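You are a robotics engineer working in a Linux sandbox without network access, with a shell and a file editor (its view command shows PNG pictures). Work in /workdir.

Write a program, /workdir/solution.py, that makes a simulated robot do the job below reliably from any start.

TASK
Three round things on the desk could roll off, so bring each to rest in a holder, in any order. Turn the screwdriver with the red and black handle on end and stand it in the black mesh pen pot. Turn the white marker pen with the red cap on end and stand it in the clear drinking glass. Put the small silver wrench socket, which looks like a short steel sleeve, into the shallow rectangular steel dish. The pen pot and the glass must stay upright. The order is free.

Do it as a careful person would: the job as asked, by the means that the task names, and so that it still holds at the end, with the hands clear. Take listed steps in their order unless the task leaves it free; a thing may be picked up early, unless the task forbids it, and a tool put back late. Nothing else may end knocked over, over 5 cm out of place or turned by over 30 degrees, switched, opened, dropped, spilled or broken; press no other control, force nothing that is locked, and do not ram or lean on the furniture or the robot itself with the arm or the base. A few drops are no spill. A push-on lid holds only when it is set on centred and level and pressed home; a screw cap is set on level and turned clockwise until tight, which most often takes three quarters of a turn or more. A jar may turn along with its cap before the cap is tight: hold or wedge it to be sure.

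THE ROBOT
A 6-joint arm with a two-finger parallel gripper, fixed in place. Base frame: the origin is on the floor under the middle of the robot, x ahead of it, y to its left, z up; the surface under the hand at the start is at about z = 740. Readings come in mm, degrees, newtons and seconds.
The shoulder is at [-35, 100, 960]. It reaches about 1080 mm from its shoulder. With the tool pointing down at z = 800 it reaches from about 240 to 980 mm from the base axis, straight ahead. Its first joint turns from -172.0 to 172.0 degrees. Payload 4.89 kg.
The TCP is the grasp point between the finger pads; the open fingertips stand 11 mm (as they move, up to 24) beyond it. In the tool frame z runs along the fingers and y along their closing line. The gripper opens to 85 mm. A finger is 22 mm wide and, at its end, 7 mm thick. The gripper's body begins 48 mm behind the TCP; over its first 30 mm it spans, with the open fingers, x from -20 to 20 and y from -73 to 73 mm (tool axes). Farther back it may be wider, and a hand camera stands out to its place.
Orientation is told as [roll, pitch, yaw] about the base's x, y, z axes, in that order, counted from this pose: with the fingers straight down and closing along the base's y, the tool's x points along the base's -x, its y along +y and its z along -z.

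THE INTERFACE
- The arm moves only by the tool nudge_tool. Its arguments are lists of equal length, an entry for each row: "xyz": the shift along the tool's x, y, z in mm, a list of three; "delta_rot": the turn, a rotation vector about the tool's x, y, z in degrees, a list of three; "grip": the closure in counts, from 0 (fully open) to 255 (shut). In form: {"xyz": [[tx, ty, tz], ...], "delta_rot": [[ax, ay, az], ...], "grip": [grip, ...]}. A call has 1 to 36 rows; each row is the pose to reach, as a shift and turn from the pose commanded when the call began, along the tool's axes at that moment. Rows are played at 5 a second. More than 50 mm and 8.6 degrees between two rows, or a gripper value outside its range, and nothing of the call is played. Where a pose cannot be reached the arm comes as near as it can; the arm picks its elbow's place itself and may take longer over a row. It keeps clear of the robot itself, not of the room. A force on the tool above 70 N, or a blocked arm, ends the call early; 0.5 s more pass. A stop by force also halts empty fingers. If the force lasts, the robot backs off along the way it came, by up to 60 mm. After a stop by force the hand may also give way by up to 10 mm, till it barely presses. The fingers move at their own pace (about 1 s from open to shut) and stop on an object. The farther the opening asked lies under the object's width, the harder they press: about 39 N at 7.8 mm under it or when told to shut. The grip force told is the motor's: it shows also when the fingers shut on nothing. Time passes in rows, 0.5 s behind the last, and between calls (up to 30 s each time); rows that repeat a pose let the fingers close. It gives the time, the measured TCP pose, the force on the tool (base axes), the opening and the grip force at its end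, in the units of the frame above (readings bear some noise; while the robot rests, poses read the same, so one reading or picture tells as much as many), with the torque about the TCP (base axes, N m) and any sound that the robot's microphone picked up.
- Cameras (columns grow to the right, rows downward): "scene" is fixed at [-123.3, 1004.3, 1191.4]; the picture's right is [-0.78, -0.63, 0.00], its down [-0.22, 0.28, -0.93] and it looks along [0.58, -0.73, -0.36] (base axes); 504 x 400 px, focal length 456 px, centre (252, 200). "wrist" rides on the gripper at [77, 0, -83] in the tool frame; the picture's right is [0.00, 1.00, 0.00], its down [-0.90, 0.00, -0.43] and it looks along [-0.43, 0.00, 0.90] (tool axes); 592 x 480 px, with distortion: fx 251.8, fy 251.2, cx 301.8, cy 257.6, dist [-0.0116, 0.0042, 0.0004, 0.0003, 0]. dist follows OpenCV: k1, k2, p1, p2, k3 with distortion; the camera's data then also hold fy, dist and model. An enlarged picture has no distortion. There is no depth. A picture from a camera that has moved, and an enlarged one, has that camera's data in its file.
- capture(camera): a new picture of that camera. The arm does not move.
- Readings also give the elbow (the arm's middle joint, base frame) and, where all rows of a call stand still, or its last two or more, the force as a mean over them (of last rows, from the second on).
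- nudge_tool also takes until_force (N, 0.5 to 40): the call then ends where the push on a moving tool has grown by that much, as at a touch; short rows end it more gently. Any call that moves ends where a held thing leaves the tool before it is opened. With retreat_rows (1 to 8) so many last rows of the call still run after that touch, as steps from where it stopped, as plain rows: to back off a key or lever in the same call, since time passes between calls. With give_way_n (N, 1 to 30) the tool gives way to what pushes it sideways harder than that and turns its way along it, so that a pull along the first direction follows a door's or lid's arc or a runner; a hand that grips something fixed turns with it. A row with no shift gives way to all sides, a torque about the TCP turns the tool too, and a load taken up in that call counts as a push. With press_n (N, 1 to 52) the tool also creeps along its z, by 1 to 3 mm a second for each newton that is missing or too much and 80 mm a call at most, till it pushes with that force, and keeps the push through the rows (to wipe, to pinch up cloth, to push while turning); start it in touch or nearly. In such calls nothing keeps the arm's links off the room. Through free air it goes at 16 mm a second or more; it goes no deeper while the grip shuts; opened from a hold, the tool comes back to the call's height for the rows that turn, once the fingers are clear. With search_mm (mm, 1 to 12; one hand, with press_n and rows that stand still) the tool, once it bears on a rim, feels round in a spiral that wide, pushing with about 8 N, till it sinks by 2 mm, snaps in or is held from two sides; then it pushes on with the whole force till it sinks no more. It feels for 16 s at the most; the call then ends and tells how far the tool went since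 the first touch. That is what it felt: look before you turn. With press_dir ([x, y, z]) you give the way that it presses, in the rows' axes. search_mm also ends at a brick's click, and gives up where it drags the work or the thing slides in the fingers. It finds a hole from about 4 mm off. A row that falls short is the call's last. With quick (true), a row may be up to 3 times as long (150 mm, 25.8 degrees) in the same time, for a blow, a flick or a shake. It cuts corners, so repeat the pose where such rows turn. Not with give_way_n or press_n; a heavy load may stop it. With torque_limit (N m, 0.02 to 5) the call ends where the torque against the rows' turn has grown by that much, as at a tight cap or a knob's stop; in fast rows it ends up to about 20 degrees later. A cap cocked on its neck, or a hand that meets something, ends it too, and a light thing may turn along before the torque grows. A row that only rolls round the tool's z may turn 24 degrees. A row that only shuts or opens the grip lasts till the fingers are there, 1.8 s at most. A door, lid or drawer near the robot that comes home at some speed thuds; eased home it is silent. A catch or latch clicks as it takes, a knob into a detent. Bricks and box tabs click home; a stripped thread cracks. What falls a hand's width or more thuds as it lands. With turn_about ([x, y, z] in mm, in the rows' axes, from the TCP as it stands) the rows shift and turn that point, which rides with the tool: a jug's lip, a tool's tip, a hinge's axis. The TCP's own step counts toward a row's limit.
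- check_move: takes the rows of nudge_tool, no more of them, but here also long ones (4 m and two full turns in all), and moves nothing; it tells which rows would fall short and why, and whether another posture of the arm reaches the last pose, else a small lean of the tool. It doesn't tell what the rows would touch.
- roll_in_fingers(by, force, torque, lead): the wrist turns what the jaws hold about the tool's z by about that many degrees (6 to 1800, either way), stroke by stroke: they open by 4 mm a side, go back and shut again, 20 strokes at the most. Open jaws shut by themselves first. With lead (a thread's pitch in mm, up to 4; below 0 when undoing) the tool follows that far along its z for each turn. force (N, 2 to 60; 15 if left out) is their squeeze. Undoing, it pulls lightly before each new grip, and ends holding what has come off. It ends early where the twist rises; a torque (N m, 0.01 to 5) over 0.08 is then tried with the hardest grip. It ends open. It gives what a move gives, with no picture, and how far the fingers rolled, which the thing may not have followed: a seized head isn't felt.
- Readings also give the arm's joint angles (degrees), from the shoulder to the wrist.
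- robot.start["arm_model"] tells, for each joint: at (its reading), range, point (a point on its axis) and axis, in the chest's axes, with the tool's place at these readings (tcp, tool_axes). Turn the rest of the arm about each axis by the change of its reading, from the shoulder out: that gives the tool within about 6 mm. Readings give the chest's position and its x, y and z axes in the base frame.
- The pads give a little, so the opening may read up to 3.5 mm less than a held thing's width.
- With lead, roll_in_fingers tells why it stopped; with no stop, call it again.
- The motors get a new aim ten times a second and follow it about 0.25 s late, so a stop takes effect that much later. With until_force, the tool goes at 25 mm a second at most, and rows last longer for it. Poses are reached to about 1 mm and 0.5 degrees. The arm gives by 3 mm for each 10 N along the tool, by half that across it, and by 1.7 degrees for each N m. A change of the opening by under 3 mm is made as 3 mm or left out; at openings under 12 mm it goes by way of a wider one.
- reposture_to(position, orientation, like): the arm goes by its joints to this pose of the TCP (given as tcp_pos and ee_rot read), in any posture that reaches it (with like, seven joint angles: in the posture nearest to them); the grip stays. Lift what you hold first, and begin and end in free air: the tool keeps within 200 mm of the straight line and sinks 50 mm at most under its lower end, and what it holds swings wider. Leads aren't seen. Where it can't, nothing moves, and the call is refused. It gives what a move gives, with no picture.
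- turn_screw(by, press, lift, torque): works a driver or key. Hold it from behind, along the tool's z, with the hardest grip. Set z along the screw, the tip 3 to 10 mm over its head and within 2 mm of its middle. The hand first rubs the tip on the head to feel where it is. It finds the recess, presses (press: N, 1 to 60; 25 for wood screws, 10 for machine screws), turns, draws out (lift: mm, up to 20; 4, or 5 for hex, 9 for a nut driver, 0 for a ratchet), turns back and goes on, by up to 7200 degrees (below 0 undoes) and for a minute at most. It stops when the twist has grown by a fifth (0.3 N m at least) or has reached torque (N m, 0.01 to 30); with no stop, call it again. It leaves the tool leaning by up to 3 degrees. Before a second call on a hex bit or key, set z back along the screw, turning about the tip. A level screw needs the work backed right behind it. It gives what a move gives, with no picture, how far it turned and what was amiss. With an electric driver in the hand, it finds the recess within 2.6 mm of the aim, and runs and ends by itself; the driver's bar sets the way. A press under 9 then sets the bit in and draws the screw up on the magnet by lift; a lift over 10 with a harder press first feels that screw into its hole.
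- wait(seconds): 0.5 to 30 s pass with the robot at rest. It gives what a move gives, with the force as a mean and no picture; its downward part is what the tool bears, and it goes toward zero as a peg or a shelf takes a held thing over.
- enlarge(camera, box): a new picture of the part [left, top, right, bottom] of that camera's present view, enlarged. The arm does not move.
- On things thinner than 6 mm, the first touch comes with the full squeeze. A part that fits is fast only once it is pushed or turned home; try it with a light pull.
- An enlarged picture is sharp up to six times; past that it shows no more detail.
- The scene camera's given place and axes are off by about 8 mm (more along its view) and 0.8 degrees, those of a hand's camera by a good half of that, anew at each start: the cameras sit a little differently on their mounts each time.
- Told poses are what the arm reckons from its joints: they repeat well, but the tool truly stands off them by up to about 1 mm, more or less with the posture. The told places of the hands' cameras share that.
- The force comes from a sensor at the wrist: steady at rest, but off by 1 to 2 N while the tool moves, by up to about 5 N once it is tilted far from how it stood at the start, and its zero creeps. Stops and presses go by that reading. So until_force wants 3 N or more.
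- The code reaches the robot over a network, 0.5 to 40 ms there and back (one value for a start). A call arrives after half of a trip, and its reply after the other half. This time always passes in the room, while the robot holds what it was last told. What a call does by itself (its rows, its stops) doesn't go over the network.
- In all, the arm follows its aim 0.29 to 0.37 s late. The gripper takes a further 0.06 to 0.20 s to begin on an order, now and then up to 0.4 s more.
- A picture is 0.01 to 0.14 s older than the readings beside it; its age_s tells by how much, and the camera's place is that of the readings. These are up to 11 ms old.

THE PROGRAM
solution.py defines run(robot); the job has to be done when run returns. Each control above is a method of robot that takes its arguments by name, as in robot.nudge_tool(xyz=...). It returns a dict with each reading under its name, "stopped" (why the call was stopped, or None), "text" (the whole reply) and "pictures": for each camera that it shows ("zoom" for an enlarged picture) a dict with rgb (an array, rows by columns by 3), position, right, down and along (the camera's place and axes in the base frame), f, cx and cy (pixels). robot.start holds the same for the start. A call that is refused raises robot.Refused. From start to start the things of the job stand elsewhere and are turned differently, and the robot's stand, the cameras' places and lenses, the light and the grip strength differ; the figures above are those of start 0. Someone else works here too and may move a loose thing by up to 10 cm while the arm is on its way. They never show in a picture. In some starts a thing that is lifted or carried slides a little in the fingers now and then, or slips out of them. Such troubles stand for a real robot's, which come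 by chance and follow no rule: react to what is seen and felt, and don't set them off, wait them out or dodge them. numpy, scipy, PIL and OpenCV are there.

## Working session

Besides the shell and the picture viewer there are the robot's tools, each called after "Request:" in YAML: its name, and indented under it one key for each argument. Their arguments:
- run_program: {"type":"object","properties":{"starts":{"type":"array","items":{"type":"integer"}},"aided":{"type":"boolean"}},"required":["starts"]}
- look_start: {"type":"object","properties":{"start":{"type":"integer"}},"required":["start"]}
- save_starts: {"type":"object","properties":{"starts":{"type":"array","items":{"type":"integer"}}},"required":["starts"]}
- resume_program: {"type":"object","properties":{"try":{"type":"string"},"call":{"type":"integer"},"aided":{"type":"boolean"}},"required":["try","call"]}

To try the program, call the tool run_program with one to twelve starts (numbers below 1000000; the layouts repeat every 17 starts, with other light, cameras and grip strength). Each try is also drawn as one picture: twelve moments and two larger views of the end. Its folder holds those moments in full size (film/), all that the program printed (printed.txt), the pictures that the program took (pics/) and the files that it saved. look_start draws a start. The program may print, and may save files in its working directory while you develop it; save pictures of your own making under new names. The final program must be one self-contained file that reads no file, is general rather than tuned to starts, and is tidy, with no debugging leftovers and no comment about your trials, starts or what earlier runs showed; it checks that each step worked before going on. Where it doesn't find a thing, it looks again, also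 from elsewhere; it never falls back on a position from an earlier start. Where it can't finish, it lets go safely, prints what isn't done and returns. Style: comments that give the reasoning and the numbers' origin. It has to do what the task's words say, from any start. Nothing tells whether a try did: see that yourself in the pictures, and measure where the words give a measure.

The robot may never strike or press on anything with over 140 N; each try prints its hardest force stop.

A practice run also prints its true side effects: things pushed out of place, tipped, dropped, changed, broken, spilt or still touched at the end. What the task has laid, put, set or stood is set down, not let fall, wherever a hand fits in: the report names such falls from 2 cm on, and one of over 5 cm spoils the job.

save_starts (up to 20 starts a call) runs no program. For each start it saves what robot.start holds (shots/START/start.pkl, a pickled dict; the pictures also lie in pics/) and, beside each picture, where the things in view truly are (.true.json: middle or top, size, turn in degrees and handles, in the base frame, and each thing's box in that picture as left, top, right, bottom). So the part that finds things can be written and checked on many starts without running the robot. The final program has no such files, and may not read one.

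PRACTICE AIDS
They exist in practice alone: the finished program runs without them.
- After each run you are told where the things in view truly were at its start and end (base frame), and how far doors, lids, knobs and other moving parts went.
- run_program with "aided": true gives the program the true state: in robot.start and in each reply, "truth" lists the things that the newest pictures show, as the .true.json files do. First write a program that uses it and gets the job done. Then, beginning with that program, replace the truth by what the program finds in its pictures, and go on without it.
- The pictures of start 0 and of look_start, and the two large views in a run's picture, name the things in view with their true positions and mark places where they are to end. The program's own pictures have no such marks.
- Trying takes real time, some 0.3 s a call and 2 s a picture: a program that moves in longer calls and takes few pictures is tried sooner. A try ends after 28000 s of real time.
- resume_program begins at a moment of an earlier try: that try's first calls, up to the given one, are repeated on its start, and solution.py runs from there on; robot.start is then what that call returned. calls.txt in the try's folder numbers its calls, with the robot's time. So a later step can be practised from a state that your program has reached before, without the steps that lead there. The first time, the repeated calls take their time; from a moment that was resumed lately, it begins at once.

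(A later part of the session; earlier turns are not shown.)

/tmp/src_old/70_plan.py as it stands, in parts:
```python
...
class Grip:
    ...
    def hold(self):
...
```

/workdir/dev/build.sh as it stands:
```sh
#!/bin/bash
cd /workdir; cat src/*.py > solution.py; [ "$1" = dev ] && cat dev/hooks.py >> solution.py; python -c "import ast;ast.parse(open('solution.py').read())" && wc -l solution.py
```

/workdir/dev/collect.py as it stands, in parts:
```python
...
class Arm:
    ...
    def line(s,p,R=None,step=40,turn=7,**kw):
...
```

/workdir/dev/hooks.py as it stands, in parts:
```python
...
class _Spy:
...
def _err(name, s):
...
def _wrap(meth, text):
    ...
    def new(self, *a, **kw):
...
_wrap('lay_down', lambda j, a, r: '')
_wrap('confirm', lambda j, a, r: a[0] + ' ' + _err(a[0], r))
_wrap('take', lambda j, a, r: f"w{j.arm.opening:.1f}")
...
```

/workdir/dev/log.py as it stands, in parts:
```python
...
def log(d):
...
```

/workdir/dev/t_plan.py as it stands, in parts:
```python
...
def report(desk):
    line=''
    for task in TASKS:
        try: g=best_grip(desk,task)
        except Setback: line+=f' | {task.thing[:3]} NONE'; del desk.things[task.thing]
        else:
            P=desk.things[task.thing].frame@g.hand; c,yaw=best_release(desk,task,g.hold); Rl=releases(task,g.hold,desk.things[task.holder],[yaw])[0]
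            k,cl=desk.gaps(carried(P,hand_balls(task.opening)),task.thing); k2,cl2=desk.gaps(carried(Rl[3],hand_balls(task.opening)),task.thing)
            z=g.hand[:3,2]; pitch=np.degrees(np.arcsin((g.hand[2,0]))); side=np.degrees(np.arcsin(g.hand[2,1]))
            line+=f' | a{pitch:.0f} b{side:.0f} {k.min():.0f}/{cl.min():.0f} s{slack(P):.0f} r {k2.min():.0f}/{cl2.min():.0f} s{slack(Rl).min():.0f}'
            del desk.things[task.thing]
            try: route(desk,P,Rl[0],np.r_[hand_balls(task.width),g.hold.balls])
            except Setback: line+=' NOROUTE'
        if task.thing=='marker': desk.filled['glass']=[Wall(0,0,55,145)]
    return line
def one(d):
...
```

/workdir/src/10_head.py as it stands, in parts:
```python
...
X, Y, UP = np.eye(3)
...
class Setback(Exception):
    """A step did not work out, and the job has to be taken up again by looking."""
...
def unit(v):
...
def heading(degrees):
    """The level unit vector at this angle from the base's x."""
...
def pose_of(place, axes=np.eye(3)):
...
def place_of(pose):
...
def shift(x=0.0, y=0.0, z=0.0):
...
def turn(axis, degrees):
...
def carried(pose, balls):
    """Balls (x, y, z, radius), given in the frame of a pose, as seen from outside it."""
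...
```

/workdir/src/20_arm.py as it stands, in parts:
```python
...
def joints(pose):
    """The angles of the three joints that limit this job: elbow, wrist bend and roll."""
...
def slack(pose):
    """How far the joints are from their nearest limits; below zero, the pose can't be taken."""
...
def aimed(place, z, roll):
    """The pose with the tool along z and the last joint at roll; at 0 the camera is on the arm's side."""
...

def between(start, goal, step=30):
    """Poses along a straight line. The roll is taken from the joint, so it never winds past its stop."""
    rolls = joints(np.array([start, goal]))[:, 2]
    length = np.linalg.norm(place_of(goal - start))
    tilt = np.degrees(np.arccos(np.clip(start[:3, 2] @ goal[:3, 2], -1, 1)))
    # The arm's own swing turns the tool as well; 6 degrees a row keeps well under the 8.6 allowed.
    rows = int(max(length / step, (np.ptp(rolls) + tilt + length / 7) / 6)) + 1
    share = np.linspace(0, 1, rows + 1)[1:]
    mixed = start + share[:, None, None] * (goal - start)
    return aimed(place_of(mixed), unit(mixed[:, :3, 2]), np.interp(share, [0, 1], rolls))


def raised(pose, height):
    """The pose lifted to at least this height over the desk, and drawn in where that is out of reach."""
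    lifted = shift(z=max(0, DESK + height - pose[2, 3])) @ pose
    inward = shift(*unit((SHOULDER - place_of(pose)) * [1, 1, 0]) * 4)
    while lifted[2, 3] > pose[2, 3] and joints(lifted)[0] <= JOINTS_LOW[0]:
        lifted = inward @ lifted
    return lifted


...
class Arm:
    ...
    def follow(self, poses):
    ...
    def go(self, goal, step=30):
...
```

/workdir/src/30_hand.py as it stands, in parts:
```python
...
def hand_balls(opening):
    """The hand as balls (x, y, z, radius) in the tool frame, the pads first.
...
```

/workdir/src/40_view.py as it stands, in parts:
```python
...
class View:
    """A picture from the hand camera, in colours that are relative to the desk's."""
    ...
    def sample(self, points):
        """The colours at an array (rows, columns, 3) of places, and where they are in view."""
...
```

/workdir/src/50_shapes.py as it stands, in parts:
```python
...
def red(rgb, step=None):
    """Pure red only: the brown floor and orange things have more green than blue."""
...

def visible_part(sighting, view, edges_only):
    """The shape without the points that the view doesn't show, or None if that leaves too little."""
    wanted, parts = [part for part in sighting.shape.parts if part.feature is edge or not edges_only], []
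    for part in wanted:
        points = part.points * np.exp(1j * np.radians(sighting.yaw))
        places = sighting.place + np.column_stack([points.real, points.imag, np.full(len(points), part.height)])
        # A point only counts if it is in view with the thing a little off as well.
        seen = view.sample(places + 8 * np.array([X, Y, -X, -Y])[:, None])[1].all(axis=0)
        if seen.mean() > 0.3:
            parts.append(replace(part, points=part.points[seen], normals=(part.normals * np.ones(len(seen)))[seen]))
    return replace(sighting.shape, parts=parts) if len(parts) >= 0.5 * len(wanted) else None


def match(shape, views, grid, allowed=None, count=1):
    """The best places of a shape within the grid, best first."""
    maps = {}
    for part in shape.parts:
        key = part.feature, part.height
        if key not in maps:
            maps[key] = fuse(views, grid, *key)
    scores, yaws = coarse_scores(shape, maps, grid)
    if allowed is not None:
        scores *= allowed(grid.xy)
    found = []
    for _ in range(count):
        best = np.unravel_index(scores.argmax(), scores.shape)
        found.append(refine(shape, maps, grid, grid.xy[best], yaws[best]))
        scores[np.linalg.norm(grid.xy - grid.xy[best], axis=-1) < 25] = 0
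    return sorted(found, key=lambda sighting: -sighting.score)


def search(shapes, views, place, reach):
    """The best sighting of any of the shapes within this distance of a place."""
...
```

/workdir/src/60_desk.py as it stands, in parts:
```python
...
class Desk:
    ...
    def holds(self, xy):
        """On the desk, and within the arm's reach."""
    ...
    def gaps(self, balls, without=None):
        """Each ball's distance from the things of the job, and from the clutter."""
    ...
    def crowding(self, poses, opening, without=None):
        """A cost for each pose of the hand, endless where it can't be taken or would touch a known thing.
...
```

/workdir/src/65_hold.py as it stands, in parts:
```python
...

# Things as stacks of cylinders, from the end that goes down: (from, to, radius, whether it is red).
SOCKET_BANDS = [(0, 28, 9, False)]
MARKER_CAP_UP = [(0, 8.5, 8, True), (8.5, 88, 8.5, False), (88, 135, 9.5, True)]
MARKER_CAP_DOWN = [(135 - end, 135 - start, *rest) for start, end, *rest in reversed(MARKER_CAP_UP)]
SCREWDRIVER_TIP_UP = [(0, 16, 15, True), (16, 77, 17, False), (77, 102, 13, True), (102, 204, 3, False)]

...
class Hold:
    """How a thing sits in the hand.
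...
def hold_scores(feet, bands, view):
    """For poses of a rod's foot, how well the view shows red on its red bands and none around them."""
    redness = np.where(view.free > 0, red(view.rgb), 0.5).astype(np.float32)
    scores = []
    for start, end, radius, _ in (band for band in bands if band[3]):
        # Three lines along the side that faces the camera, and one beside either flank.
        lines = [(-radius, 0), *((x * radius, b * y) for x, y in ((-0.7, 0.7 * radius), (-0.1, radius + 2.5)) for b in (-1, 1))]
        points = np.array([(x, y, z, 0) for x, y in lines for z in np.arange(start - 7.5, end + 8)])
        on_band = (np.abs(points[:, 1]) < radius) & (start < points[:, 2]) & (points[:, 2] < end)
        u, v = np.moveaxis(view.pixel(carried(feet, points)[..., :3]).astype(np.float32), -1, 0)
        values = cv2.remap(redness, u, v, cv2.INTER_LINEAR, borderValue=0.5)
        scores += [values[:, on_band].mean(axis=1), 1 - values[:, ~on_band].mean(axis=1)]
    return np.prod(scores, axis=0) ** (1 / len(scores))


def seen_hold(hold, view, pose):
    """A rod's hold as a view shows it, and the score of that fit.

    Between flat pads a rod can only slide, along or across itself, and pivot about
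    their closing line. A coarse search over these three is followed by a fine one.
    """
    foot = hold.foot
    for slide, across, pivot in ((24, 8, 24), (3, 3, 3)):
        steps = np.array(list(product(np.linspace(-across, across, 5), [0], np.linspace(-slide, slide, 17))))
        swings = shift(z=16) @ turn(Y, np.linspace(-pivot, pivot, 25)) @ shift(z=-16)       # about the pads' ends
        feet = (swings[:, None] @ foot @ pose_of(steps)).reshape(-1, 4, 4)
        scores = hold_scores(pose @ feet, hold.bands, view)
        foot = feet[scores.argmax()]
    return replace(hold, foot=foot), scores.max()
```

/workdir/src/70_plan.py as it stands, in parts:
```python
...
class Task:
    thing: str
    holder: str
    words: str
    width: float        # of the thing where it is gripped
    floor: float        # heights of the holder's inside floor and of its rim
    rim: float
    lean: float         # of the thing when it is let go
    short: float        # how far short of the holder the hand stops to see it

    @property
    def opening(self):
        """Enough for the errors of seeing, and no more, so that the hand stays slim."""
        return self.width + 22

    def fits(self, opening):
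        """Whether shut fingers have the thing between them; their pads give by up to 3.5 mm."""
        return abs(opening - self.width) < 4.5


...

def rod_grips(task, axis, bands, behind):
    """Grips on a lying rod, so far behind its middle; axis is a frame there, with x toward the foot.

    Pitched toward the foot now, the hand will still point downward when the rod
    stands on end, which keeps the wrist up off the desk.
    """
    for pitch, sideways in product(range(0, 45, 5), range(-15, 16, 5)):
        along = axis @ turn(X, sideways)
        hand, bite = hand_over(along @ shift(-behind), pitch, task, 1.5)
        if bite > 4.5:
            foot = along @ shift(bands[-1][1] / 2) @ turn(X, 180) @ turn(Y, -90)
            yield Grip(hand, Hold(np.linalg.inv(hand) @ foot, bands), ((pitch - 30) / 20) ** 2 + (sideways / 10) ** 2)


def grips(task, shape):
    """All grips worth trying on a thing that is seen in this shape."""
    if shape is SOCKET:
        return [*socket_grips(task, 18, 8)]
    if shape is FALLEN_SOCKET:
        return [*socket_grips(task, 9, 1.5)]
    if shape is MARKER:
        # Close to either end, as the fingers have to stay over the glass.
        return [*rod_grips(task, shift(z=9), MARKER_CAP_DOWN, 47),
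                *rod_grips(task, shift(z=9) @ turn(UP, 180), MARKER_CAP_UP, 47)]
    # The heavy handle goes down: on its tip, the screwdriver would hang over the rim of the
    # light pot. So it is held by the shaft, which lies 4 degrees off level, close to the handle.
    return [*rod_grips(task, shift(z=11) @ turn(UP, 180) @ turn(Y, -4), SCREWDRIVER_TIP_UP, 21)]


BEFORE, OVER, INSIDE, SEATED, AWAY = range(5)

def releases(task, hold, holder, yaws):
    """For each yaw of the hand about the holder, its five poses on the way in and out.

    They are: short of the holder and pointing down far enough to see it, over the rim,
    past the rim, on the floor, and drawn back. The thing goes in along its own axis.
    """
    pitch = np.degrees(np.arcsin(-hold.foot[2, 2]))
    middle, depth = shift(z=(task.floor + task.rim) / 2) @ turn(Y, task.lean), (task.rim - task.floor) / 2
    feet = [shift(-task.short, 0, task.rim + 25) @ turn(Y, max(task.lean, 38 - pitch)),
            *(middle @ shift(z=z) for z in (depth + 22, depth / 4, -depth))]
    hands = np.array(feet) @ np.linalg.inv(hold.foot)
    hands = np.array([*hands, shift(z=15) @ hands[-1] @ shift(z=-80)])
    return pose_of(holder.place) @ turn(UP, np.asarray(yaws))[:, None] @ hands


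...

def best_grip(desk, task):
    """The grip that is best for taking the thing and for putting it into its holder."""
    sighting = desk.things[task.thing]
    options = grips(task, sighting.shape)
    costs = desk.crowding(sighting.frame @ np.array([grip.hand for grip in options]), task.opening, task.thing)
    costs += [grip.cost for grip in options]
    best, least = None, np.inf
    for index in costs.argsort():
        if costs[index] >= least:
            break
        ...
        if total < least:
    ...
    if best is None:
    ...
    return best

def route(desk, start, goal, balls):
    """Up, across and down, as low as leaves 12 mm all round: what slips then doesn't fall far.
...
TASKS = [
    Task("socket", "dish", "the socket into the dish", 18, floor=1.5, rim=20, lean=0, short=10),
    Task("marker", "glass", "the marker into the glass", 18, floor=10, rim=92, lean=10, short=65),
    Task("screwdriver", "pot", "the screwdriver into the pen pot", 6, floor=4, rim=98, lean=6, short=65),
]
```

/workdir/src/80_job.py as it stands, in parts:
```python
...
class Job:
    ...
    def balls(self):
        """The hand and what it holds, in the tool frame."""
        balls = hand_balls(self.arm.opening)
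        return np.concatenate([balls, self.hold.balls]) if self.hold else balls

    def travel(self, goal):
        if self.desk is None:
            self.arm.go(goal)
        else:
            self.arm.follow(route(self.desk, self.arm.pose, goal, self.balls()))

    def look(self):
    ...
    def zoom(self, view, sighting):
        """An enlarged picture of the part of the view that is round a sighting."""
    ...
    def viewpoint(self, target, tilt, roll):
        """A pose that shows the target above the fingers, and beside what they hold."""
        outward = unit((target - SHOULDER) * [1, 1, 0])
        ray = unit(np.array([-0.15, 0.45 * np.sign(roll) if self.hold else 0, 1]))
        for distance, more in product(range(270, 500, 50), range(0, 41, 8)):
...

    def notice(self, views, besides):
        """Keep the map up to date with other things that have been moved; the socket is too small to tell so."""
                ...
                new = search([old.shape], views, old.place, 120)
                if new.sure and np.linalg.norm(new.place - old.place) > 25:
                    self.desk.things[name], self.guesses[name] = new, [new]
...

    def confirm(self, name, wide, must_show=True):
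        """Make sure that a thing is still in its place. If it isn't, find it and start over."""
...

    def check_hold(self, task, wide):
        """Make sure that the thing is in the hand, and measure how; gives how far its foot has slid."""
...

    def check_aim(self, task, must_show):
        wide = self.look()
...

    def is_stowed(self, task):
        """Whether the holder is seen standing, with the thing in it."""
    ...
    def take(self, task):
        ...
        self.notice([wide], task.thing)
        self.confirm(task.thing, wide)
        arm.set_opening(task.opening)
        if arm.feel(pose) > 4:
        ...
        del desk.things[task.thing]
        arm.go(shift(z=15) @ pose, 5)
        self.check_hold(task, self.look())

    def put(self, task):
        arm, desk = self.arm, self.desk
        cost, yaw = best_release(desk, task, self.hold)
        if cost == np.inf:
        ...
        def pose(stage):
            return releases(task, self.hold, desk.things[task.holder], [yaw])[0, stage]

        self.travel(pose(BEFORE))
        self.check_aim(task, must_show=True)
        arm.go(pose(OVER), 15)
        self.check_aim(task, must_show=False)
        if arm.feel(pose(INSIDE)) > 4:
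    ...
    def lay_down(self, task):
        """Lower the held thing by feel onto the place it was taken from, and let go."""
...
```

View /workdir/pics/s.png

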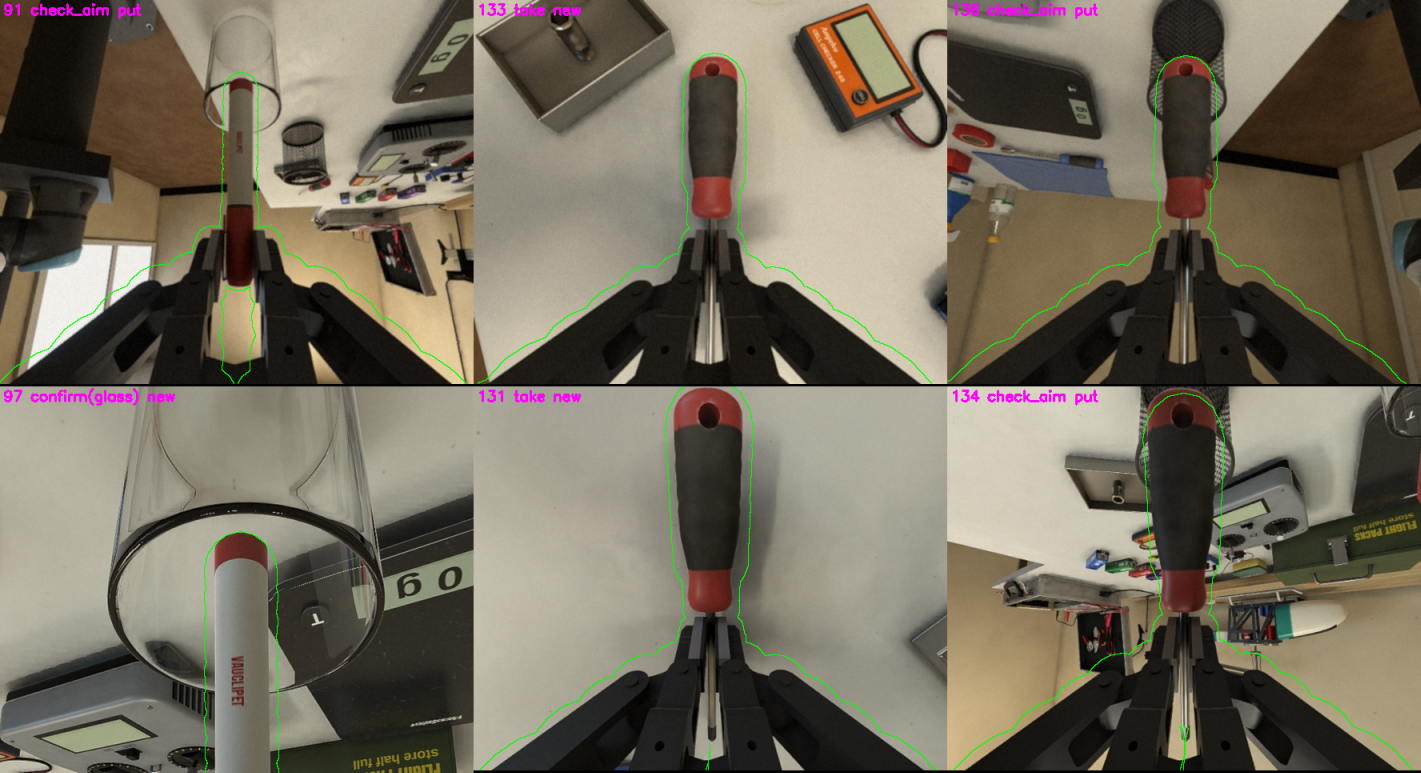

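```bash
cd /workdir; python - <<'E'
def sub(f,a,b,new):
    s=open(f).read(); i=s.index(a); j=s.index(b,i) if b else len(s); open(f,'w').write(s[:i]+new+s[j:])
def rep(f,a,b):
    s=open(f).read(); assert a in s,a; open(f,'w').write(s.replace(a,b))
sub('src/20_arm.py','def between(','def raised(','''def between(start, goal, step=30):
    """Poses along a straight line. The roll is taken from the joint, so it never winds past its stop."""
    rolls = joints(np.array([start, goal]))[:, 2]

    def cut(rows):
        share = np.linspace(0, 1, rows + 1)
        mixed = start + share[:, None, None] * (goal - start)
        return aimed(place_of(mixed), unit(mixed[:, :3, 2]), np.interp(share, [0, 1], rolls))

    # 6.5 degrees a row, where the tool turns fastest, keeps well under the 8.6 allowed.
    fine = Rotation.from_matrix(cut(40)[:, :3, :3])
    swing = 40 * np.degrees((fine[:-1].inv() * fine[1:]).magnitude().max())
    return cut(int(max(np.linalg.norm(place_of(goal - start)) / step, swing / 6.5)) + 1)[1:]


''')
sub('src/65_hold.py','def seen_hold(',None,'''def seen_hold(hold, view, pose):
    """A rod's hold as a view shows it, and the score of that fit.

    Between flat pads a rod can only slide along itself and pivot about their closing
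    line. A coarse search over both, in mm and degrees, is followed by a fine one.
    """
    foot, pinch = hold.foot, shift(-3, 0, 16)
    for reach in (30, 3):
        steps = np.linspace(-reach, reach, 31)
        pivots = pinch @ turn(Y, steps) @ np.linalg.inv(pinch)
        feet = (pivots[:, None] @ foot @ pose_of(np.outer(steps, UP))).reshape(-1, 4, 4)
        scores = hold_scores(pose @ feet, hold.bands, view)
        foot = feet[scores.argmax()]
    return replace(hold, foot=foot), scores.max()


''')
sub('src/70_plan.py','def releases(','def best_grip(','''def releases(task, hold, holder):
    """The hand's five poses on the way in and out, for each way: a yaw about the holder, and a side.

    First the hand stands off, pointing down far enough to see the holder beside what it
    holds. The thing then goes in along its own axis: over the rim, past it, to the floor.
    """
    pitch, (short, aside) = np.degrees(np.arcsin(-hold.foot[2, 2])), task.stand_off
    middle, depth = shift(z=(task.floor + task.rim) / 2) @ turn(Y, task.lean), (task.rim - task.floor) / 2
    hands = np.array([[shift(-short, side * aside, task.rim + 25) @ turn(Y, max(task.lean, 38 - pitch)),
                       *(middle @ shift(z=z) for z in (depth + 22, depth / 4, -depth, -depth))]
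                      for side in (-1, 1)]) @ np.linalg.inv(hold.foot)
    hands[:, AWAY] = shift(z=15) @ hands[:, AWAY] @ shift(z=-80)
    return (pose_of(holder.place) @ turn(UP, np.arange(0, 360, 10))[:, None, None] @ hands).reshape(-1, 5, 4, 4)


def best_release(desk, task, hold):
    """The cost and the way of the release that leaves most room; the cost is endless if there is none."""
    poses = releases(task, hold, desk.things[task.holder])
    passing = desk.gaps(carried(poses[:, :INSIDE], hold.balls), task.thing)[0].min(axis=(1, 2))
    ways = np.flatnonzero((slack(poses).min(axis=1) > 0) & (passing > 5))
    if not len(ways):
        return np.inf, None
    costs = (desk.crowding(poses[ways, :AWAY], task.width, task.thing).mean(axis=1)
             + desk.crowding(poses[ways, SEATED:], task.opening, task.thing).mean(axis=1) + np.exp(-passing[ways] / 7))
    return costs.min(), ways[costs.argmin()]


''')
rep('src/70_plan.py','    short: float        # how far short of the holder the hand stops to see it','    stand_off: tuple    # how far short of the holder, and beside it, the hand stops to see it')
rep('src/70_plan.py','short=10)','stand_off=(10, 0))'); rep('src/70_plan.py','lean=10, short=65)','lean=10, stand_off=(70, 50))'); rep('src/70_plan.py','lean=6, short=65)','lean=6, stand_off=(70, 75))')
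sub('src/50_shapes.py','def visible_part','def match(','''def visible_part(sighting, view, edges_only):
    """The shape without the points that the view doesn't show, or None if that leaves too little."""
    wanted, parts = [part for part in sighting.shape.parts if part.feature is edge or not edges_only], []
    for part in wanted:
        points = part.points * np.exp(1j * np.radians(sighting.yaw))
        places = sighting.place + np.column_stack([points.real, points.imag, np.full(len(points), part.height)])
        # A point only counts if it is in view with the thing a little off as well.
        seen = view.sample(places + 5 * np.array([X, Y, -X, -Y])[:, None])[1].all(axis=0)
        if seen.mean() > 0.2:
            parts.append(replace(part, points=part.points[seen], normals=(part.normals * np.ones(len(seen)))[seen]))
    return replace(sighting.shape, parts=parts) if len(parts) >= 0.5 * len(wanted) else None


''')
J='src/80_job.py'
rep(J,'''            self.arm.follow(route(self.desk, self.arm.pose, goal, self.balls()))
''','''            balls = hand_balls(self.arm.opening)
            if self.hold:
                # A rod may sag by some 6 degrees on the way: a tenth of its reach from the fingers.
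                load = self.hold.balls
                load[:, 3] += np.linalg.norm(load[:, :3], axis=1) / 10
                balls = np.concatenate([balls, load])
            self.arm.follow(route(self.desk, self.arm.pose, goal, balls))
''')
rep(J,'''above the fingers, and beside what they hold."""''','''in the open part of the picture, beyond the fingers."""''')
rep(J,"np.array([-0.15, 0.45 * np.sign(roll) if self.hold else 0, 1])","np.array([-0.15, 0, 1])")
rep(J,"np.linalg.norm(new.place - old.place) > 25:","np.linalg.norm(new.place - old.place) > 15:")
rep(J,"def notice(self, views, besides):","def notice(self, views, besides=None):")
sub(J,'    def confirm(','    def check_hold(','''    def confirm(self, name, wide):
        """A last look at a thing: how far it is from its place on the map, or None if too little of it shows."""
        old = self.desk.things[name]
        close = self.zoom(wide, old)
        # The hand's own shade changes the colours in a holder, but not its edges.
        shape = visible_part(old, close, edges_only=bool(self.hold))
        if shape is None:
            return None
        self.seen = new = search([shape], [close], old.place, 20)
        return np.linalg.norm(new.place - old.place) if new.score > 0.7 * shape.enough else np.inf

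''')
sub(J,'    def check_aim(','    def is_stowed(','''    def check_aim(self, task, stage):
        """On the way in: make sure that neither the thing in the hand nor its holder has moved."""
        wide, holder = self.look(), self.desk.things[task.holder]
        if self.check_hold(task, wide) > 8:
            raise Setback(f"the {task.thing} slid in the fingers")
        off = self.confirm(task.holder, wide)
        if stage == BEFORE and (off is None or off > 8):
            seen = search([holder.shape], [wide], holder.place, 130)
            if off is not None and seen.sure:
                self.desk.things[task.holder], self.guesses[task.holder] = seen, [seen]
            else:
                self.lay_down(task)
            raise Setback(f"the {task.holder} was not where it had been")

''')
rep(J,'''        self.confirm(task.thing, wide)
''','''        off = self.confirm(task.thing, wide)
        if off is None or off > 6:
            raise Setback(f"the {task.thing} was not where it had been")
''')
rep(J,'''        arm.go(shift(z=15) @ pose, 5)
        self.check_hold(task, self.look())
''','''        arm.go(shift(z=15) @ pose, 5)
''')
rep(J,"cost, yaw = best_release","cost, way = best_release"); rep(J,"desk.things[task.holder], [yaw])[0, stage]","desk.things[task.holder])[way, stage]")
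rep(J,"self.check_aim(task, must_show=True)","self.check_aim(task, BEFORE)")
s=open(J).read().replace("self.check_aim(task, must_show=False)","self.check_aim(task, OVER)",1).replace("self.check_aim(task, must_show=False)","self.check_aim(task, INSIDE)",1); open(J,'w').write(s)
rep('dev/hooks.py',"_wrap('confirm', lambda j, a, r: a[0] + ' ' + _err(a[0], r))","_wrap('confirm', lambda j, a, r: a[0] + ' ' + ('unseen' if r is None else _err(a[0], j.seen) + f' off{r:.0f}'))")
rep('dev/t_plan.py',"Rl=releases(task,g.hold,desk.things[task.holder],[yaw])[0]","Rl=releases(task,g.hold,desk.things[task.holder])[yaw]")
E
cat > dev/h1.py <<'E'
exec(open('dev/log.py').read())
def true_foot(e,name,bands,est):
    """true foot place and up direction in the base frame"""
    t=e['truth'][name]; L=bands[-1][1]; c=np.array(t['centre'],float); h=heading(t['yaw']); tl=t['tilt']
    if name=='screwdriver':
        el=np.radians(tl-4 if tl<=90 else 184-tl); d=h*np.cos(el)+UP*np.sin(el); c=c+4.5*est[:3,0]
    else:
        c_=[f*(h*np.cos(np.radians(s*tl))+UP*np.sin(np.radians(s*tl))) for s in(1,-1) for f in(1,-1)]; d=max(c_,key=lambda v:v@est[:3,2])
    return c-d*L/2,d
if __name__=='__main__':
  for d in sys.argv[1:]:
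    L=log(d); line=d[-8:]
    for k,e in enumerate(L[:-1]):
        if e['call']=='capture' and e['hold'] and e['task']!='socket' and e['stack'][1] in('check_aim',):
            b=e['hold'][1]; b={204:SCREWDRIVER_TIP_UP}.get(b[-1][1]) or (MARKER_CAP_UP if b[0][1]<20 else MARKER_CAP_DOWN)
            first=[x for x in L[:k+1] if x['hold'] and x['task']==e['task']][0]['hold'][0]
            v=View(e['cam'],e['mount'],carried(e['pose'],hand_balls(e['reading'].get('grip_width',6 if e['task']=='screwdriver' else 18))))
            h,sc=seen_hold(Hold(first,b),v,e['pose']); est=e['pose']@h.foot; F,u=true_foot(e,e['task'],b,est); er=est[:3,:3].T@(est[:3,3]-F)
            line+=f" | {e['n']}{e['task'][0]}{'' if b[0][1]<20 else 'D'} {sc:.2f} e{er[0]:.0f},{er[2]:.0f} p{np.degrees(np.arcsin(-h.foot[2,2])):.0f}/{np.degrees(np.arcsin(-(e['pose'][:3,2]@u))):.0f}"
    print(line)
E
python dev/h1.py runs/011_start*; python dev/t_plan.py | cut -c1-150
```

```text
1_start0 | 89m 0.79 e4,-1 p37/35 | 92m 0.81 e3,0 p36/36 | 95m 0.81 e4,-1 p36/35 | 98m 0.80 e4,-1 p37/35 | 287s 0.88 e4,-0 p17/16 | 299s 0.87 e1,-1 p16/16 | 311s 0.89 e7,-1 p21/20 | 315s 0.90 e4,-2 p20/20 | 327s 0.91 e3,-1 p26/27 | 330s 0.90 e3,-2 p26/27
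1_start2 | 91m 0.84 e3,-2 p35/33 | 94m 0.84 e3,-4 p35/33 | 97m 0.84 e3,-2 p34/33 | 136s 0.90 e6,-2 p33/30 | 149s 0.91 e4,-1 p38/35 | 152s 0.91 e5,-0 p38/34 | 164s 0.91 e5,-1 p41/37 | 176s 0.90 e2,1 p48/46 | 179s 0.90 e2,2 p48/46 | 191s 0.89 e2,1 p50/48 | 202s 0.78 e-1,3 p58/56 | 205s 0.76 e1,2 p58/56 | 217s 0.53 e-129,-68 p6/67
1_start4 | 90mD 0.90 e4,-0 p32/30 | 93mD 0.90 e4,-1 p33/30 | 96mD 0.91 e3,-0 p32/30 | 136s 0.87 e5,-2 p34/32 | 141s 0.88 e6,-2 p36/33 | 146s 0.87 e5,-2 p36/33 | 151s 0.88 e3,-2 p36/34 | 156s 0.87 e5,-2 p36/34 | 161s 0.87 e4,-2 p36/34 | 166s 0.87 e5,-2 p36/33 | 171s 0.87 e3,-2 p36/34 | 176s 0.88 e3,-1 p38/36 | 181s 0.87 e3,-2 p38/36
1_start7 | 90m 0.85 e1,-2 p31/30 | 93m 0.85 e1,-2 p31/30 | 96m 0.85 e1,-2 p31/30 | 134s 0.78 e8,-3 p15/11 | 145s 0.88 e9,-3 p18/13 | 149s 0.80 e7,-2 p18/13 | 160s 0.83 e9,-4 p23/18 | 163s 0.82 e7,-2 p22/18 | 174s 0.85 e6,-1 p26/22 | 177s 0.86 e5,-2 p26/22 | 188s 0.86 e5,-1 p26/22 | 199s 0.86 e4,-1 p29/26 | 202s 0.86 e4,-0 p30/26
17 | a10 b0 70/68 s54 r 20/40 s16 | a30 b0 196/173 s37 r 20/98 s24 | a19 b5 81/25 s10 r 14/177 s13
18 | a0 b0 44/54 s59 r 25/59 s44 | a20 b0 103/16 s31 r 19/143 s20 | a19 b5 20/2 s10 r 14/232 s12
19 | a-10 b-0 28/86 s46 r 25/98 s46 | a30 b0 164/207 s27 r 20/106 s26 | a34 b0 128/95 s34 r 16/110 s24
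20 | a0 b0 68/209 s15 r 25/172 s59 | a30 b0 123/37 s40 r 20/76 s26 | a34 b0 84/186 s9 r 16/123 s24
21 | a0 b0 43/63 s41 r 25/180 s55 | a30 b0 57/54 s38 r 20/201 s26 | a34 b0 40/50 s20 r 16/108 s23
22 | a0 b0 27/47 s46 r 25/202 s45 | a30 b0 112/37 s47 r 20/69 s27 | a34 b0 76/113 s15 r 16/129 s22
23 | a0 b0 46/236 s44 r 25/206 s37 | a30 b0 231/110 s37 r 20/75 s26 | a34 b0 57/65 s33 r 16/213 s23
24 | a0 b0 12/64 s61 r 25/65 s51 | a30 b0 87/113 s38 r 20/67 s34 | a14 b-5 84/89 s13 r 14/131 s24
25 | a0 b0 62/109 s39 r 25/108 s49 | a30 b0 53/104 s14 r 20/115 s27 | a34 b0 56/138 s27 r 16/102 s28
26 | a0 b0 21/194 s20 r 25/146 s59 | a30 b0 411/76 s36 r 20/62 s26 | a29 b0 14/55 s30 r 15/205 s21
27 | a0 b0 35/130 s49 r 25/197 s62 | a30 b0 135/121 s53 r 20/91 s26 | a34 b0 56/45 s17 r 16/93 s25
28 | a0 b0 29/211 s52 r 25/204 s47 | a30 b0 182/171 s35 r 20/102 s25 | a34 b0 90/33 s27 r 16/164 s25
29 | a0 b0 78/60 s52 r 25/49 s45 | a30 b0 87/175 s36 r 20/74 s36 | a34 b0 111/114 s37 r 16/112 s23
30 | a10 b0 106/75 s56 r 19/46 s20 | a30 b0 166/95 s35 r 20/125 s27 | a34 b0 104/229 s36 r 16/223 s22
31 | a0 b0 52/35 s65 r 25/154 s44 | a30 b0 152/239 s14 r 20/71 s30 | a24 b0 97/32 s10 r 15/209 s17
32 | a10 b0 65/120 s59 r 25/85 s31 | a30 b0 100/181 s27 r 20/125 s35 | a34 b0 92/38 s34 r 16/172 s23
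33 | a0 b0 48/68 s30 r 25/130 s22 | a30 b0 79/16 s21 r 20/131 s26 | a34 b0 95/28 s24 r 16/196 s23
```

```bash
cd /workdir; cat > dev/h2.py <<'E'
__name__='x'; exec(open('dev/h1.py').read())
out={}
for d in sys.argv[1:]:
    L=log(d)
    for k,e in enumerate(L[:-1]):
        if e['call']=='capture' and e['hold'] and e['task']!='socket' and e['stack'][1] in('check_aim',):
            b=e['hold'][1]; key='s' if b[-1][1]==204 else 'up' if b[0][1]<20 else 'down'; b=dict(s=SCREWDRIVER_TIP_UP,up=MARKER_CAP_UP,down=MARKER_CAP_DOWN)[key]
            v=View(e['cam'],e['mount'],[]); est=e['pose']@e['hold'][0]; F,u=true_foot(e,e['task'],b,est)
            y=e['pose'][:3,1]; F=F-y*((F-e['pose'][:3,3])@y); u=unit(u-y*(u@y)); x=np.cross(y,u); row=[]
            for s,t,r,isred in b:
                if not isred: continue
                z=np.arange(s-10,t+10,.25); P=F+z[:,None]*u-r*x; rgb,seen=v.sample(P[None]); on=red(rgb[0])>.5
                zz=z[on]; mid=(s+t)/2; yy=np.arange(-25,25,.25); w=(red(v.sample((F+mid*u-.1*r*x+yy[:,None]*y)[None])[0][0])>.5).sum()*.125
                row+=[zz.min(),zz.max(),w] if len(zz) else [np.nan]*3
            if -(e['pose'][:3,2]@u)<.7: out.setdefault(key,[]).append(row+[np.degrees(np.arcsin(-(e['pose'][:3,2]@u)))])
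for k,v in out.items():
    v=np.array(v); print(k,len(v),np.nanmedian(v,0).round(1),np.nanstd(v,0).round(1))
    if k=='s': print(' low',np.nanmedian(v[v[:,-1]<25],0).round(1),' high',np.nanmedian(v[v[:,-1]>25],0).round(1))
E
python dev/h2.py runs/011_start*
```

```text
up 10 [  0.6   7.2   0.5  87.4 133.    9.8  33. ] [1.8 1.5 2.7 1.1 0.8 0.6 2.2]
s 30 [  4.5  13.8   3.1  76.5 100.9  12.6  26.8] [0.9 2.  4.6 0.5 0.8 0.9 8.1]
 low [  4.   13.4  10.4  76.8 100.2  12.3  17.9]  high [  4.5  13.9   0.5  76.4 101.2  12.8  33.5]
down 3 [  2.2  47.8  10.  126.5 134.2   8.2  30.1] [0.4 0.2 0.1 0.2 0.1 0.1 0.1]
```

```bash
cd /workdir; python - <<'E'
def rep(f,a,b):
    s=open(f).read(); assert a in s,a; open(f,'w').write(s.replace(a,b))
H='src/65_hold.py'
rep(H,"[(0, 8.5, 8, True), (8.5, 88, 8.5, False), (88, 135, 9.5, True)]","[(1, 7.5, 8, True), (7.5, 87.5, 8.5, False), (87.5, 133.5, 9.5, True)]")
rep(H,"[(0, 16, 15, True), (16, 77, 17, False), (77, 102, 13, True), (102, 204, 3, False)]","[(5, 14, 15, True), (14, 76.5, 17, False), (76.5, 101, 13, True), (101, 204, 3, False)]")
rep(H,"(from, to, radius, whether it is red).\n","(from, to, radius, whether it is red).\n# They were measured in pictures of the held thing; its rounded ends are left out.\n")
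rep(H,"((-0.7, 0.7 * radius), (-0.1, radius + 2.5))","((-0.9, 0.4 * radius), (-0.1, radius + 2.5))")
rep('dev/h1.py',"L=bands[-1][1]; c=","L=204 if name=='screwdriver' else 135; c=")
rep('src/70_plan.py',"def rod_grips(task, axis, bands, behind):","def rod_grips(task, axis, bands, half, behind):")
rep('src/70_plan.py','so far behind its middle; axis is a frame there, with x toward the foot.','so far behind its middle; axis is a frame there, whose x leads by half to the foot.')
rep('src/70_plan.py',"shift(bands[-1][1] / 2)","shift(half)")
rep('src/70_plan.py',"DOWN, 47)","DOWN, 67.5, 47)"); rep('src/70_plan.py',"UP, 47)","UP, 67.5, 47)"); rep('src/70_plan.py',"TIP_UP, 21)","TIP_UP, 102, 21)")
E
python dev/h1.py runs/011_start* | cut -c1-330; dev/build.sh dev
```

```text
1_start0 | 89m 0.91 e1,1 p35/35 | 92m 0.91 e1,2 p35/36 | 95m 0.91 e2,1 p35/35 | 98m 0.91 e1,1 p35/35 | 287s 0.90 e-3,0 p13/16 | 299s 0.95 e-4,-0 p14/16 | 311s 0.91 e-1,0 p17/20 | 315s 0.96 e-0,-0 p18/20 | 327s 0.98 e-3,1 p23/27 | 330s 0.98 e-3,-0 p23/27
1_start2 | 91m 0.92 e1,-1 p34/33 | 94m 0.92 e-0,-1 p33/33 | 97m 0.92 e1,-1 p34/33 | 136s 0.95 e0,0 p30/30 | 149s 0.95 e-1,1 p36/35 | 152s 0.95 e-0,2 p36/34 | 164s 0.95 e-0,2 p38/37 | 176s 0.94 e-4,6 p45/46 | 179s 0.94 e-4,6 p45/46 | 191s 0.93 e-4,6 p48/48 | 202s 0.88 e-1,3 p58/56 | 205s 0.88 e-0,2 p58/56 | 217s 0.72 e-129,-65 p6
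1_start4 | 90mD 0.88 e3,-0 p32/30 | 93mD 0.90 e3,-1 p32/30 | 96mD 0.88 e3,-1 p32/30 | 136s 0.98 e-0,-0 p32/32 | 141s 0.98 e1,0 p34/33 | 146s 0.98 e0,-0 p34/33 | 151s 0.98 e-2,-0 p34/34 | 156s 0.98 e-0,-0 p34/34 | 161s 0.98 e-0,-0 p34/34 | 166s 0.98 e-1,0 p33/33 | 171s 0.98 e-2,0 p34/34 | 176s 0.97 e-1,1 p36/36 | 181s 0.97 e-1,-0
1_start7 | 90m 0.90 e-2,-0 p29/30 | 93m 0.90 e-2,-1 p29/30 | 96m 0.91 e-2,-0 p29/30 | 134s 0.91 e0,-2 p11/11 | 145s 0.92 e1,-1 p14/13 | 149s 0.93 e0,-1 p15/13 | 160s 0.95 e-0,-1 p19/18 | 163s 0.95 e0,-1 p19/18 | 174s 0.98 e-1,0 p23/22 | 177s 0.97 e-1,-0 p23/22 | 188s 0.98 e-1,-0 p23/22 | 199s 0.98 e-1,-0 p27/26 | 202s 0.98 e-1,1
1256 solution.py
```

Request:
run_program:
  starts: [0,2,4,7]
  aided: true

```text
start 0: the program ran to its end; ended at 1790 s after 1066 calls; force stops 0; side effects: none; picture: runs/012_start0/film.png
truly, at the start (base frame, mm): cross screwdriver middle [842.0, 315.0, 755.0], turned -23.0 degrees; pen pot middle [553.0, 386.0, 789.0], turned -15.0 degrees; marker pen middle [298.0, 610.0, 749.0], turned 143.0 degrees; tumbler middle [470.0, 472.0, 786.0], turned -144.0 degrees; socket middle [794.0, 193.0, 754.0], turned -18.0 degrees; steel parts dish middle [964.0, 168.0, 750.0], turned -150.0 degrees; kitchen scale tare button middle [597.0, 646.0, 759.0], slid to -0.0 (shut 0.0, open 2.0)
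truly, at the end (base frame, mm): cross screwdriver middle [536.0, 401.0, 844.0], turned 134.0 degrees; pen pot middle [553.0, 386.0, 789.0], turned -15.0 degrees; marker pen middle [466.0, 459.0, 811.0], turned -85.0 degrees; tumbler middle [470.0, 472.0, 786.0], turned -144.0 degrees; socket middle [984.0, 193.0, 751.0], turned 121.0 degrees; steel parts dish middle [964.0, 168.0, 750.0], turned -150.0 degrees; transmitter power switch middle [769.0, 564.0, 790.0], slid to 0.0 (shut 0.0, open 10.0); throttle stick middle [757.0, 612.0, 806.0], turned to -26.0 degrees (shut -26.0, open 26.0); kitchen scale tare button middle [597.0, 646.0, 759.0], slid to -0.0 (shut 0.0, open 2.0); elevator stick middle [834.0, 555.0, 810.0], turned to 0.0 degrees (shut 0.0, open 26.0); radio transmitter middle [802.0, 589.0, 768.0], turned -45.0 degrees; rudder gimbal middle [767.0, 622.0, 777.0], turned to 0.0 degrees (shut 0.0, open 26.0); aileron gimbal middle [834.0, 555.0, 777.0], turned to 0.0 degrees (shut 0.0, open 26.0)
truly, parts that move: kitchen scale tare button slides from 0 (shut) to 2 (open) mm: -0 at the start, -0 to -0 on the way, -0 at the end; elevator stick turns from 0 (shut) to 26 (open) degrees: 0 at the start, 0 to 0 on the way, 0 at the end; throttle stick turns from -26 (shut) to 26 (open) degrees: -26 at the start, -26 to -26 on the way, -26 at the end; aileron gimbal turns from 0 (shut) to 26 (open) degrees: 0 at the start, 0 to 0 on the way, 0 at the end; rudder gimbal turns from 0 (shut) to 26 (open) degrees: 0 at the start, 0 to 0 on the way, 0 at the end; checker step key slides from 0 (shut) to 2 (open) mm: -0 at the start, -0 to -0 on the way, -0 at the end; transmitter power switch slides from 0 (shut) to 10 (open) mm: 0 at the start, 0 to 0 on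 the way, 0 at the end; motor hold switch turns from -18 (shut) to 18 (open) degrees: 18 at the start, 18 to 18 on the way, 18 at the end
Not done: the socket into the dish, as the socket was not found.

start 2: the program ran to its end; ended at 240 s after 142 calls; force stops 0; side effects: none; picture: runs/012_start2/film.png
truly, at the start (base frame, mm): cross screwdriver middle [785.0, 247.0, 755.0], turned -69.0 degrees; pen pot middle [499.0, 472.0, 789.0], turned 99.0 degrees; marker pen middle [132.0, 764.0, 749.0], turned -136.0 degrees; tumbler middle [303.0, 566.0, 786.0], turned -38.0 degrees; socket middle [561.0, 406.0, 754.0], turned -10.0 degrees; steel parts dish middle [629.0, 339.0, 750.0], turned -119.0 degrees; kitchen scale tare button middle [526.0, 646.0, 759.0], slid to -0.0 (shut 0.0, open 2.0); throttle stick middle [687.0, 612.0, 806.0], turned to -26.0 degrees (shut -26.0, open 26.0); transmitter power switch middle [698.0, 564.0, 790.0], slid to 0.0 (shut 0.0, open 10.0)
truly, at the end (base frame, mm): cross screwdriver middle [479.0, 483.0, 845.0], turned 143.0 degrees; pen pot middle [498.0, 472.0, 789.0], turned 99.0 degrees; marker pen middle [285.0, 573.0, 817.0], turned 163.0 degrees; tumbler middle [303.0, 566.0, 786.0], turned -38.0 degrees; socket middle [625.0, 339.0, 757.0], turned 179.0 degrees; steel parts dish middle [629.0, 339.0, 750.0], turned -119.0 degrees; transmitter power switch middle [698.0, 564.0, 790.0], slid to 0.0 (shut 0.0, open 10.0); throttle stick middle [687.0, 612.0, 806.0], turned to -26.0 degrees (shut -26.0, open 26.0); kitchen scale tare button middle [526.0, 646.0, 759.0], slid to -0.0 (shut 0.0, open 2.0); elevator stick middle [763.0, 555.0, 810.0], turned to 0.0 degrees (shut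 0.0, open 26.0); radio transmitter middle [731.0, 589.0, 768.0], turned -45.0 degrees; rudder gimbal middle [697.0, 622.0, 777.0], turned to 0.0 degrees (shut 0.0, open 26.0); aileron gimbal middle [763.0, 555.0, 777.0], turned to 0.0 degrees (shut 0.0, open 26.0); motor hold switch middle [809.0, 574.0, 804.0], turned to 18.0 degrees (shut -18.0, open 18.0); kitchen scale middle [548.0, 746.0, 749.0], turned -45.0 degrees; cell checker middle [841.0, 403.0, 749.0], turned -45.0 degrees
truly, parts that move: kitchen scale tare button slides from 0 (shut) to 2 (open) mm: -0 at the start, -0 to -0 on the way, -0 at the end; throttle stick turns from -26 (shut) to 26 (open) degrees: -26 at the start, -26 to -26 on the way, -26 at the end; transmitter power switch slides from 0 (shut) to 10 (open) mm: 0 at the start, 0 to 0 on the way, 0 at the end; checker step key slides from 0 (shut) to 2 (open) mm: -0 at the start, -0 to -0 on the way, -0 at the end; elevator stick turns from 0 (shut) to 26 (open) degrees: 0 at the start, 0 to 0 on the way, 0 at the end; aileron gimbal turns from 0 (shut) to 26 (open) degrees: 0 at the start, 0 to 0 on the way, 0 at the end; rudder gimbal turns from 0 (shut) to 26 (open) degrees: 0 at the start, 0 to 0 on the way, 0 at the end; steel box latch turns from 0 (shut) to 110 (open) degrees: -0 at the start, -0 to -0 on the way, -0 at the end

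start 4: the program ran to its end; ended at 342 s after 198 calls; force stops 0; side effects: none; picture: runs/012_start4/film.png
truly, at the start (base frame, mm): cross screwdriver middle [877.0, 143.0, 755.0], turned 154.0 degrees; pen pot middle [409.0, 387.0, 789.0], turned -142.0 degrees; marker pen middle [309.0, 581.0, 749.0], turned 152.0 degrees; tumbler middle [511.0, 293.0, 786.0], turned 106.0 degrees; socket middle [635.0, 320.0, 754.0], turned -132.0 degrees; steel parts dish middle [749.0, 46.0, 750.0], turned 67.0 degrees
truly, at the end (base frame, mm): cross screwdriver middle [405.0, 394.0, 845.0], turned 105.0 degrees; pen pot middle [409.0, 387.0, 789.0], turned -142.0 degrees; marker pen middle [496.0, 307.0, 817.0], turned -49.0 degrees; tumbler middle [510.0, 293.0, 786.0], turned 106.0 degrees; socket middle [749.0, 48.0, 757.0], turned 90.0 degrees; steel parts dish middle [749.0, 46.0, 750.0], turned 67.0 degrees; kitchen scale tare button middle [561.0, 540.0, 759.0], slid to -0.0 (shut 0.0, open 2.0); kitchen scale middle [583.0, 640.0, 749.0], turned -45.0 degrees; throttle stick middle [722.0, 505.0, 806.0], turned to -26.0 degrees (shut -26.0, open 26.0); transmitter power switch middle [733.0, 457.0, 790.0], slid to 0.0 (shut 0.0, open 10.0); rudder gimbal middle [732.0, 515.0, 777.0], turned to 0.0 degrees (shut 0.0, open 26.0)
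truly, parts that move: checker step key slides from 0 (shut) to 2 (open) mm: -0 at the start, -0 to -0 on the way, -0 at the end; elevator stick turns from 0 (shut) to 26 (open) degrees: 0 at the start, 0 to 0 on the way, 0 at the end; throttle stick turns from -26 (shut) to 26 (open) degrees: -26 at the start, -26 to -26 on the way, -26 at the end; aileron gimbal turns from 0 (shut) to 26 (open) degrees: 0 at the start, 0 to 0 on the way, 0 at the end; rudder gimbal turns from 0 (shut) to 26 (open) degrees: 0 at the start, 0 to 0 on the way, 0 at the end; motor hold switch turns from -18 (shut) to 18 (open) degrees: 18 at the start, 18 to 18 on the way, 18 at the end; transmitter power switch slides from 0 (shut) to 10 (open) mm: 0 at the start, 0 to 0 on the way, 0 at the end; steel box latch turns from 0 (shut) to 110 (open) degrees: -0 at the start, -0 to -0 on the way, -0 at the end

start 7: the program ran to its end; ended at 394 s after 227 calls; force stops 0; side effects: none; picture: runs/012_start7/film.png
truly, at the start (base frame, mm): cross screwdriver middle [886.0, 178.0, 755.0], turned 46.0 degrees; pen pot middle [619.0, 427.0, 789.0], turned 57.0 degrees; marker pen middle [399.0, 549.0, 749.0], turned 127.0 degrees; tumbler middle [528.0, 579.0, 786.0], turned 0.0 degrees; socket middle [575.0, 503.0, 754.0], turned 146.0 degrees; steel parts dish middle [761.0, 347.0, 750.0], turned 93.0 degrees
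truly, at the end (base frame, mm): cross screwdriver middle [968.0, 228.0, 755.0], turned 46.0 degrees; pen pot middle [619.0, 427.0, 789.0], turned 57.0 degrees; marker pen middle [545.0, 588.0, 817.0], turned 28.0 degrees; tumbler middle [528.0, 579.0, 786.0], turned 0.0 degrees; socket middle [758.0, 346.0, 757.0], turned -144.0 degrees; steel parts dish middle [761.0, 347.0, 750.0], turned 93.0 degrees; three-cell battery pack middle [1077.0, 236.0, 754.0], turned -31.0 degrees; four-cell battery pack middle [1117.0, 297.0, 754.0], turned -54.0 degrees; cell checker middle [912.0, 403.0, 749.0], turned -45.0 degrees; checker lead middle [989.0, 424.0, 743.0]; checker plug middle [1050.0, 406.0, 745.0], turned -140.0 degrees; three-cell battery pack middle [1153.0, 361.0, 754.0], turned -41.0 degrees; two-cell battery pack middle [1188.0, 424.0, 754.0], turned -53.0 degrees; elevator stick middle [833.0, 555.0, 810.0], turned to 0.0 degrees (shut 0.0, open 26.0); aileron gimbal middle [833.0, 555.0, 777.0], turned to 0.0 degrees (shut 0.0, open 26.0); tester knob middle [1034.0, 558.0, 770.0], turned to 0.0 degrees (shut -120.0, open 120.0)
truly, parts that move: elevator stick turns from 0 (shut) to 26 (open) degrees: 0 at the start, 0 to 0 on the way, 0 at the end; throttle stick turns from -26 (shut) to 26 (open) degrees: -26 at the start, -26 to -26 on the way, -26 at the end; aileron gimbal turns from 0 (shut) to 26 (open) degrees: 0 at the start, 0 to 0 on the way, 0 at the end; rudder gimbal turns from 0 (shut) to 26 (open) degrees: 0 at the start, 0 to 0 on the way, 0 at the end; checker step key slides from 0 (shut) to 2 (open) mm: -0 at the start, -0 to -0 on the way, -0 at the end; kitchen scale tare button slides from 0 (shut) to 2 (open) mm: -0 at the start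, -0 to -0 on the way, -0 at the end; transmitter power switch slides from 0 (shut) to 10 (open) mm: 0 at the start, 0 to 0 on the way, 0 at the end; motor hold switch turns from -18 (shut) to 18 (open) degrees: 18 at the start, 18 to 18 on the way, 18 at the end
Not done: the screwdriver into the pen pot, as the hand has no room or reach to take the screwdriver to the pot.
```

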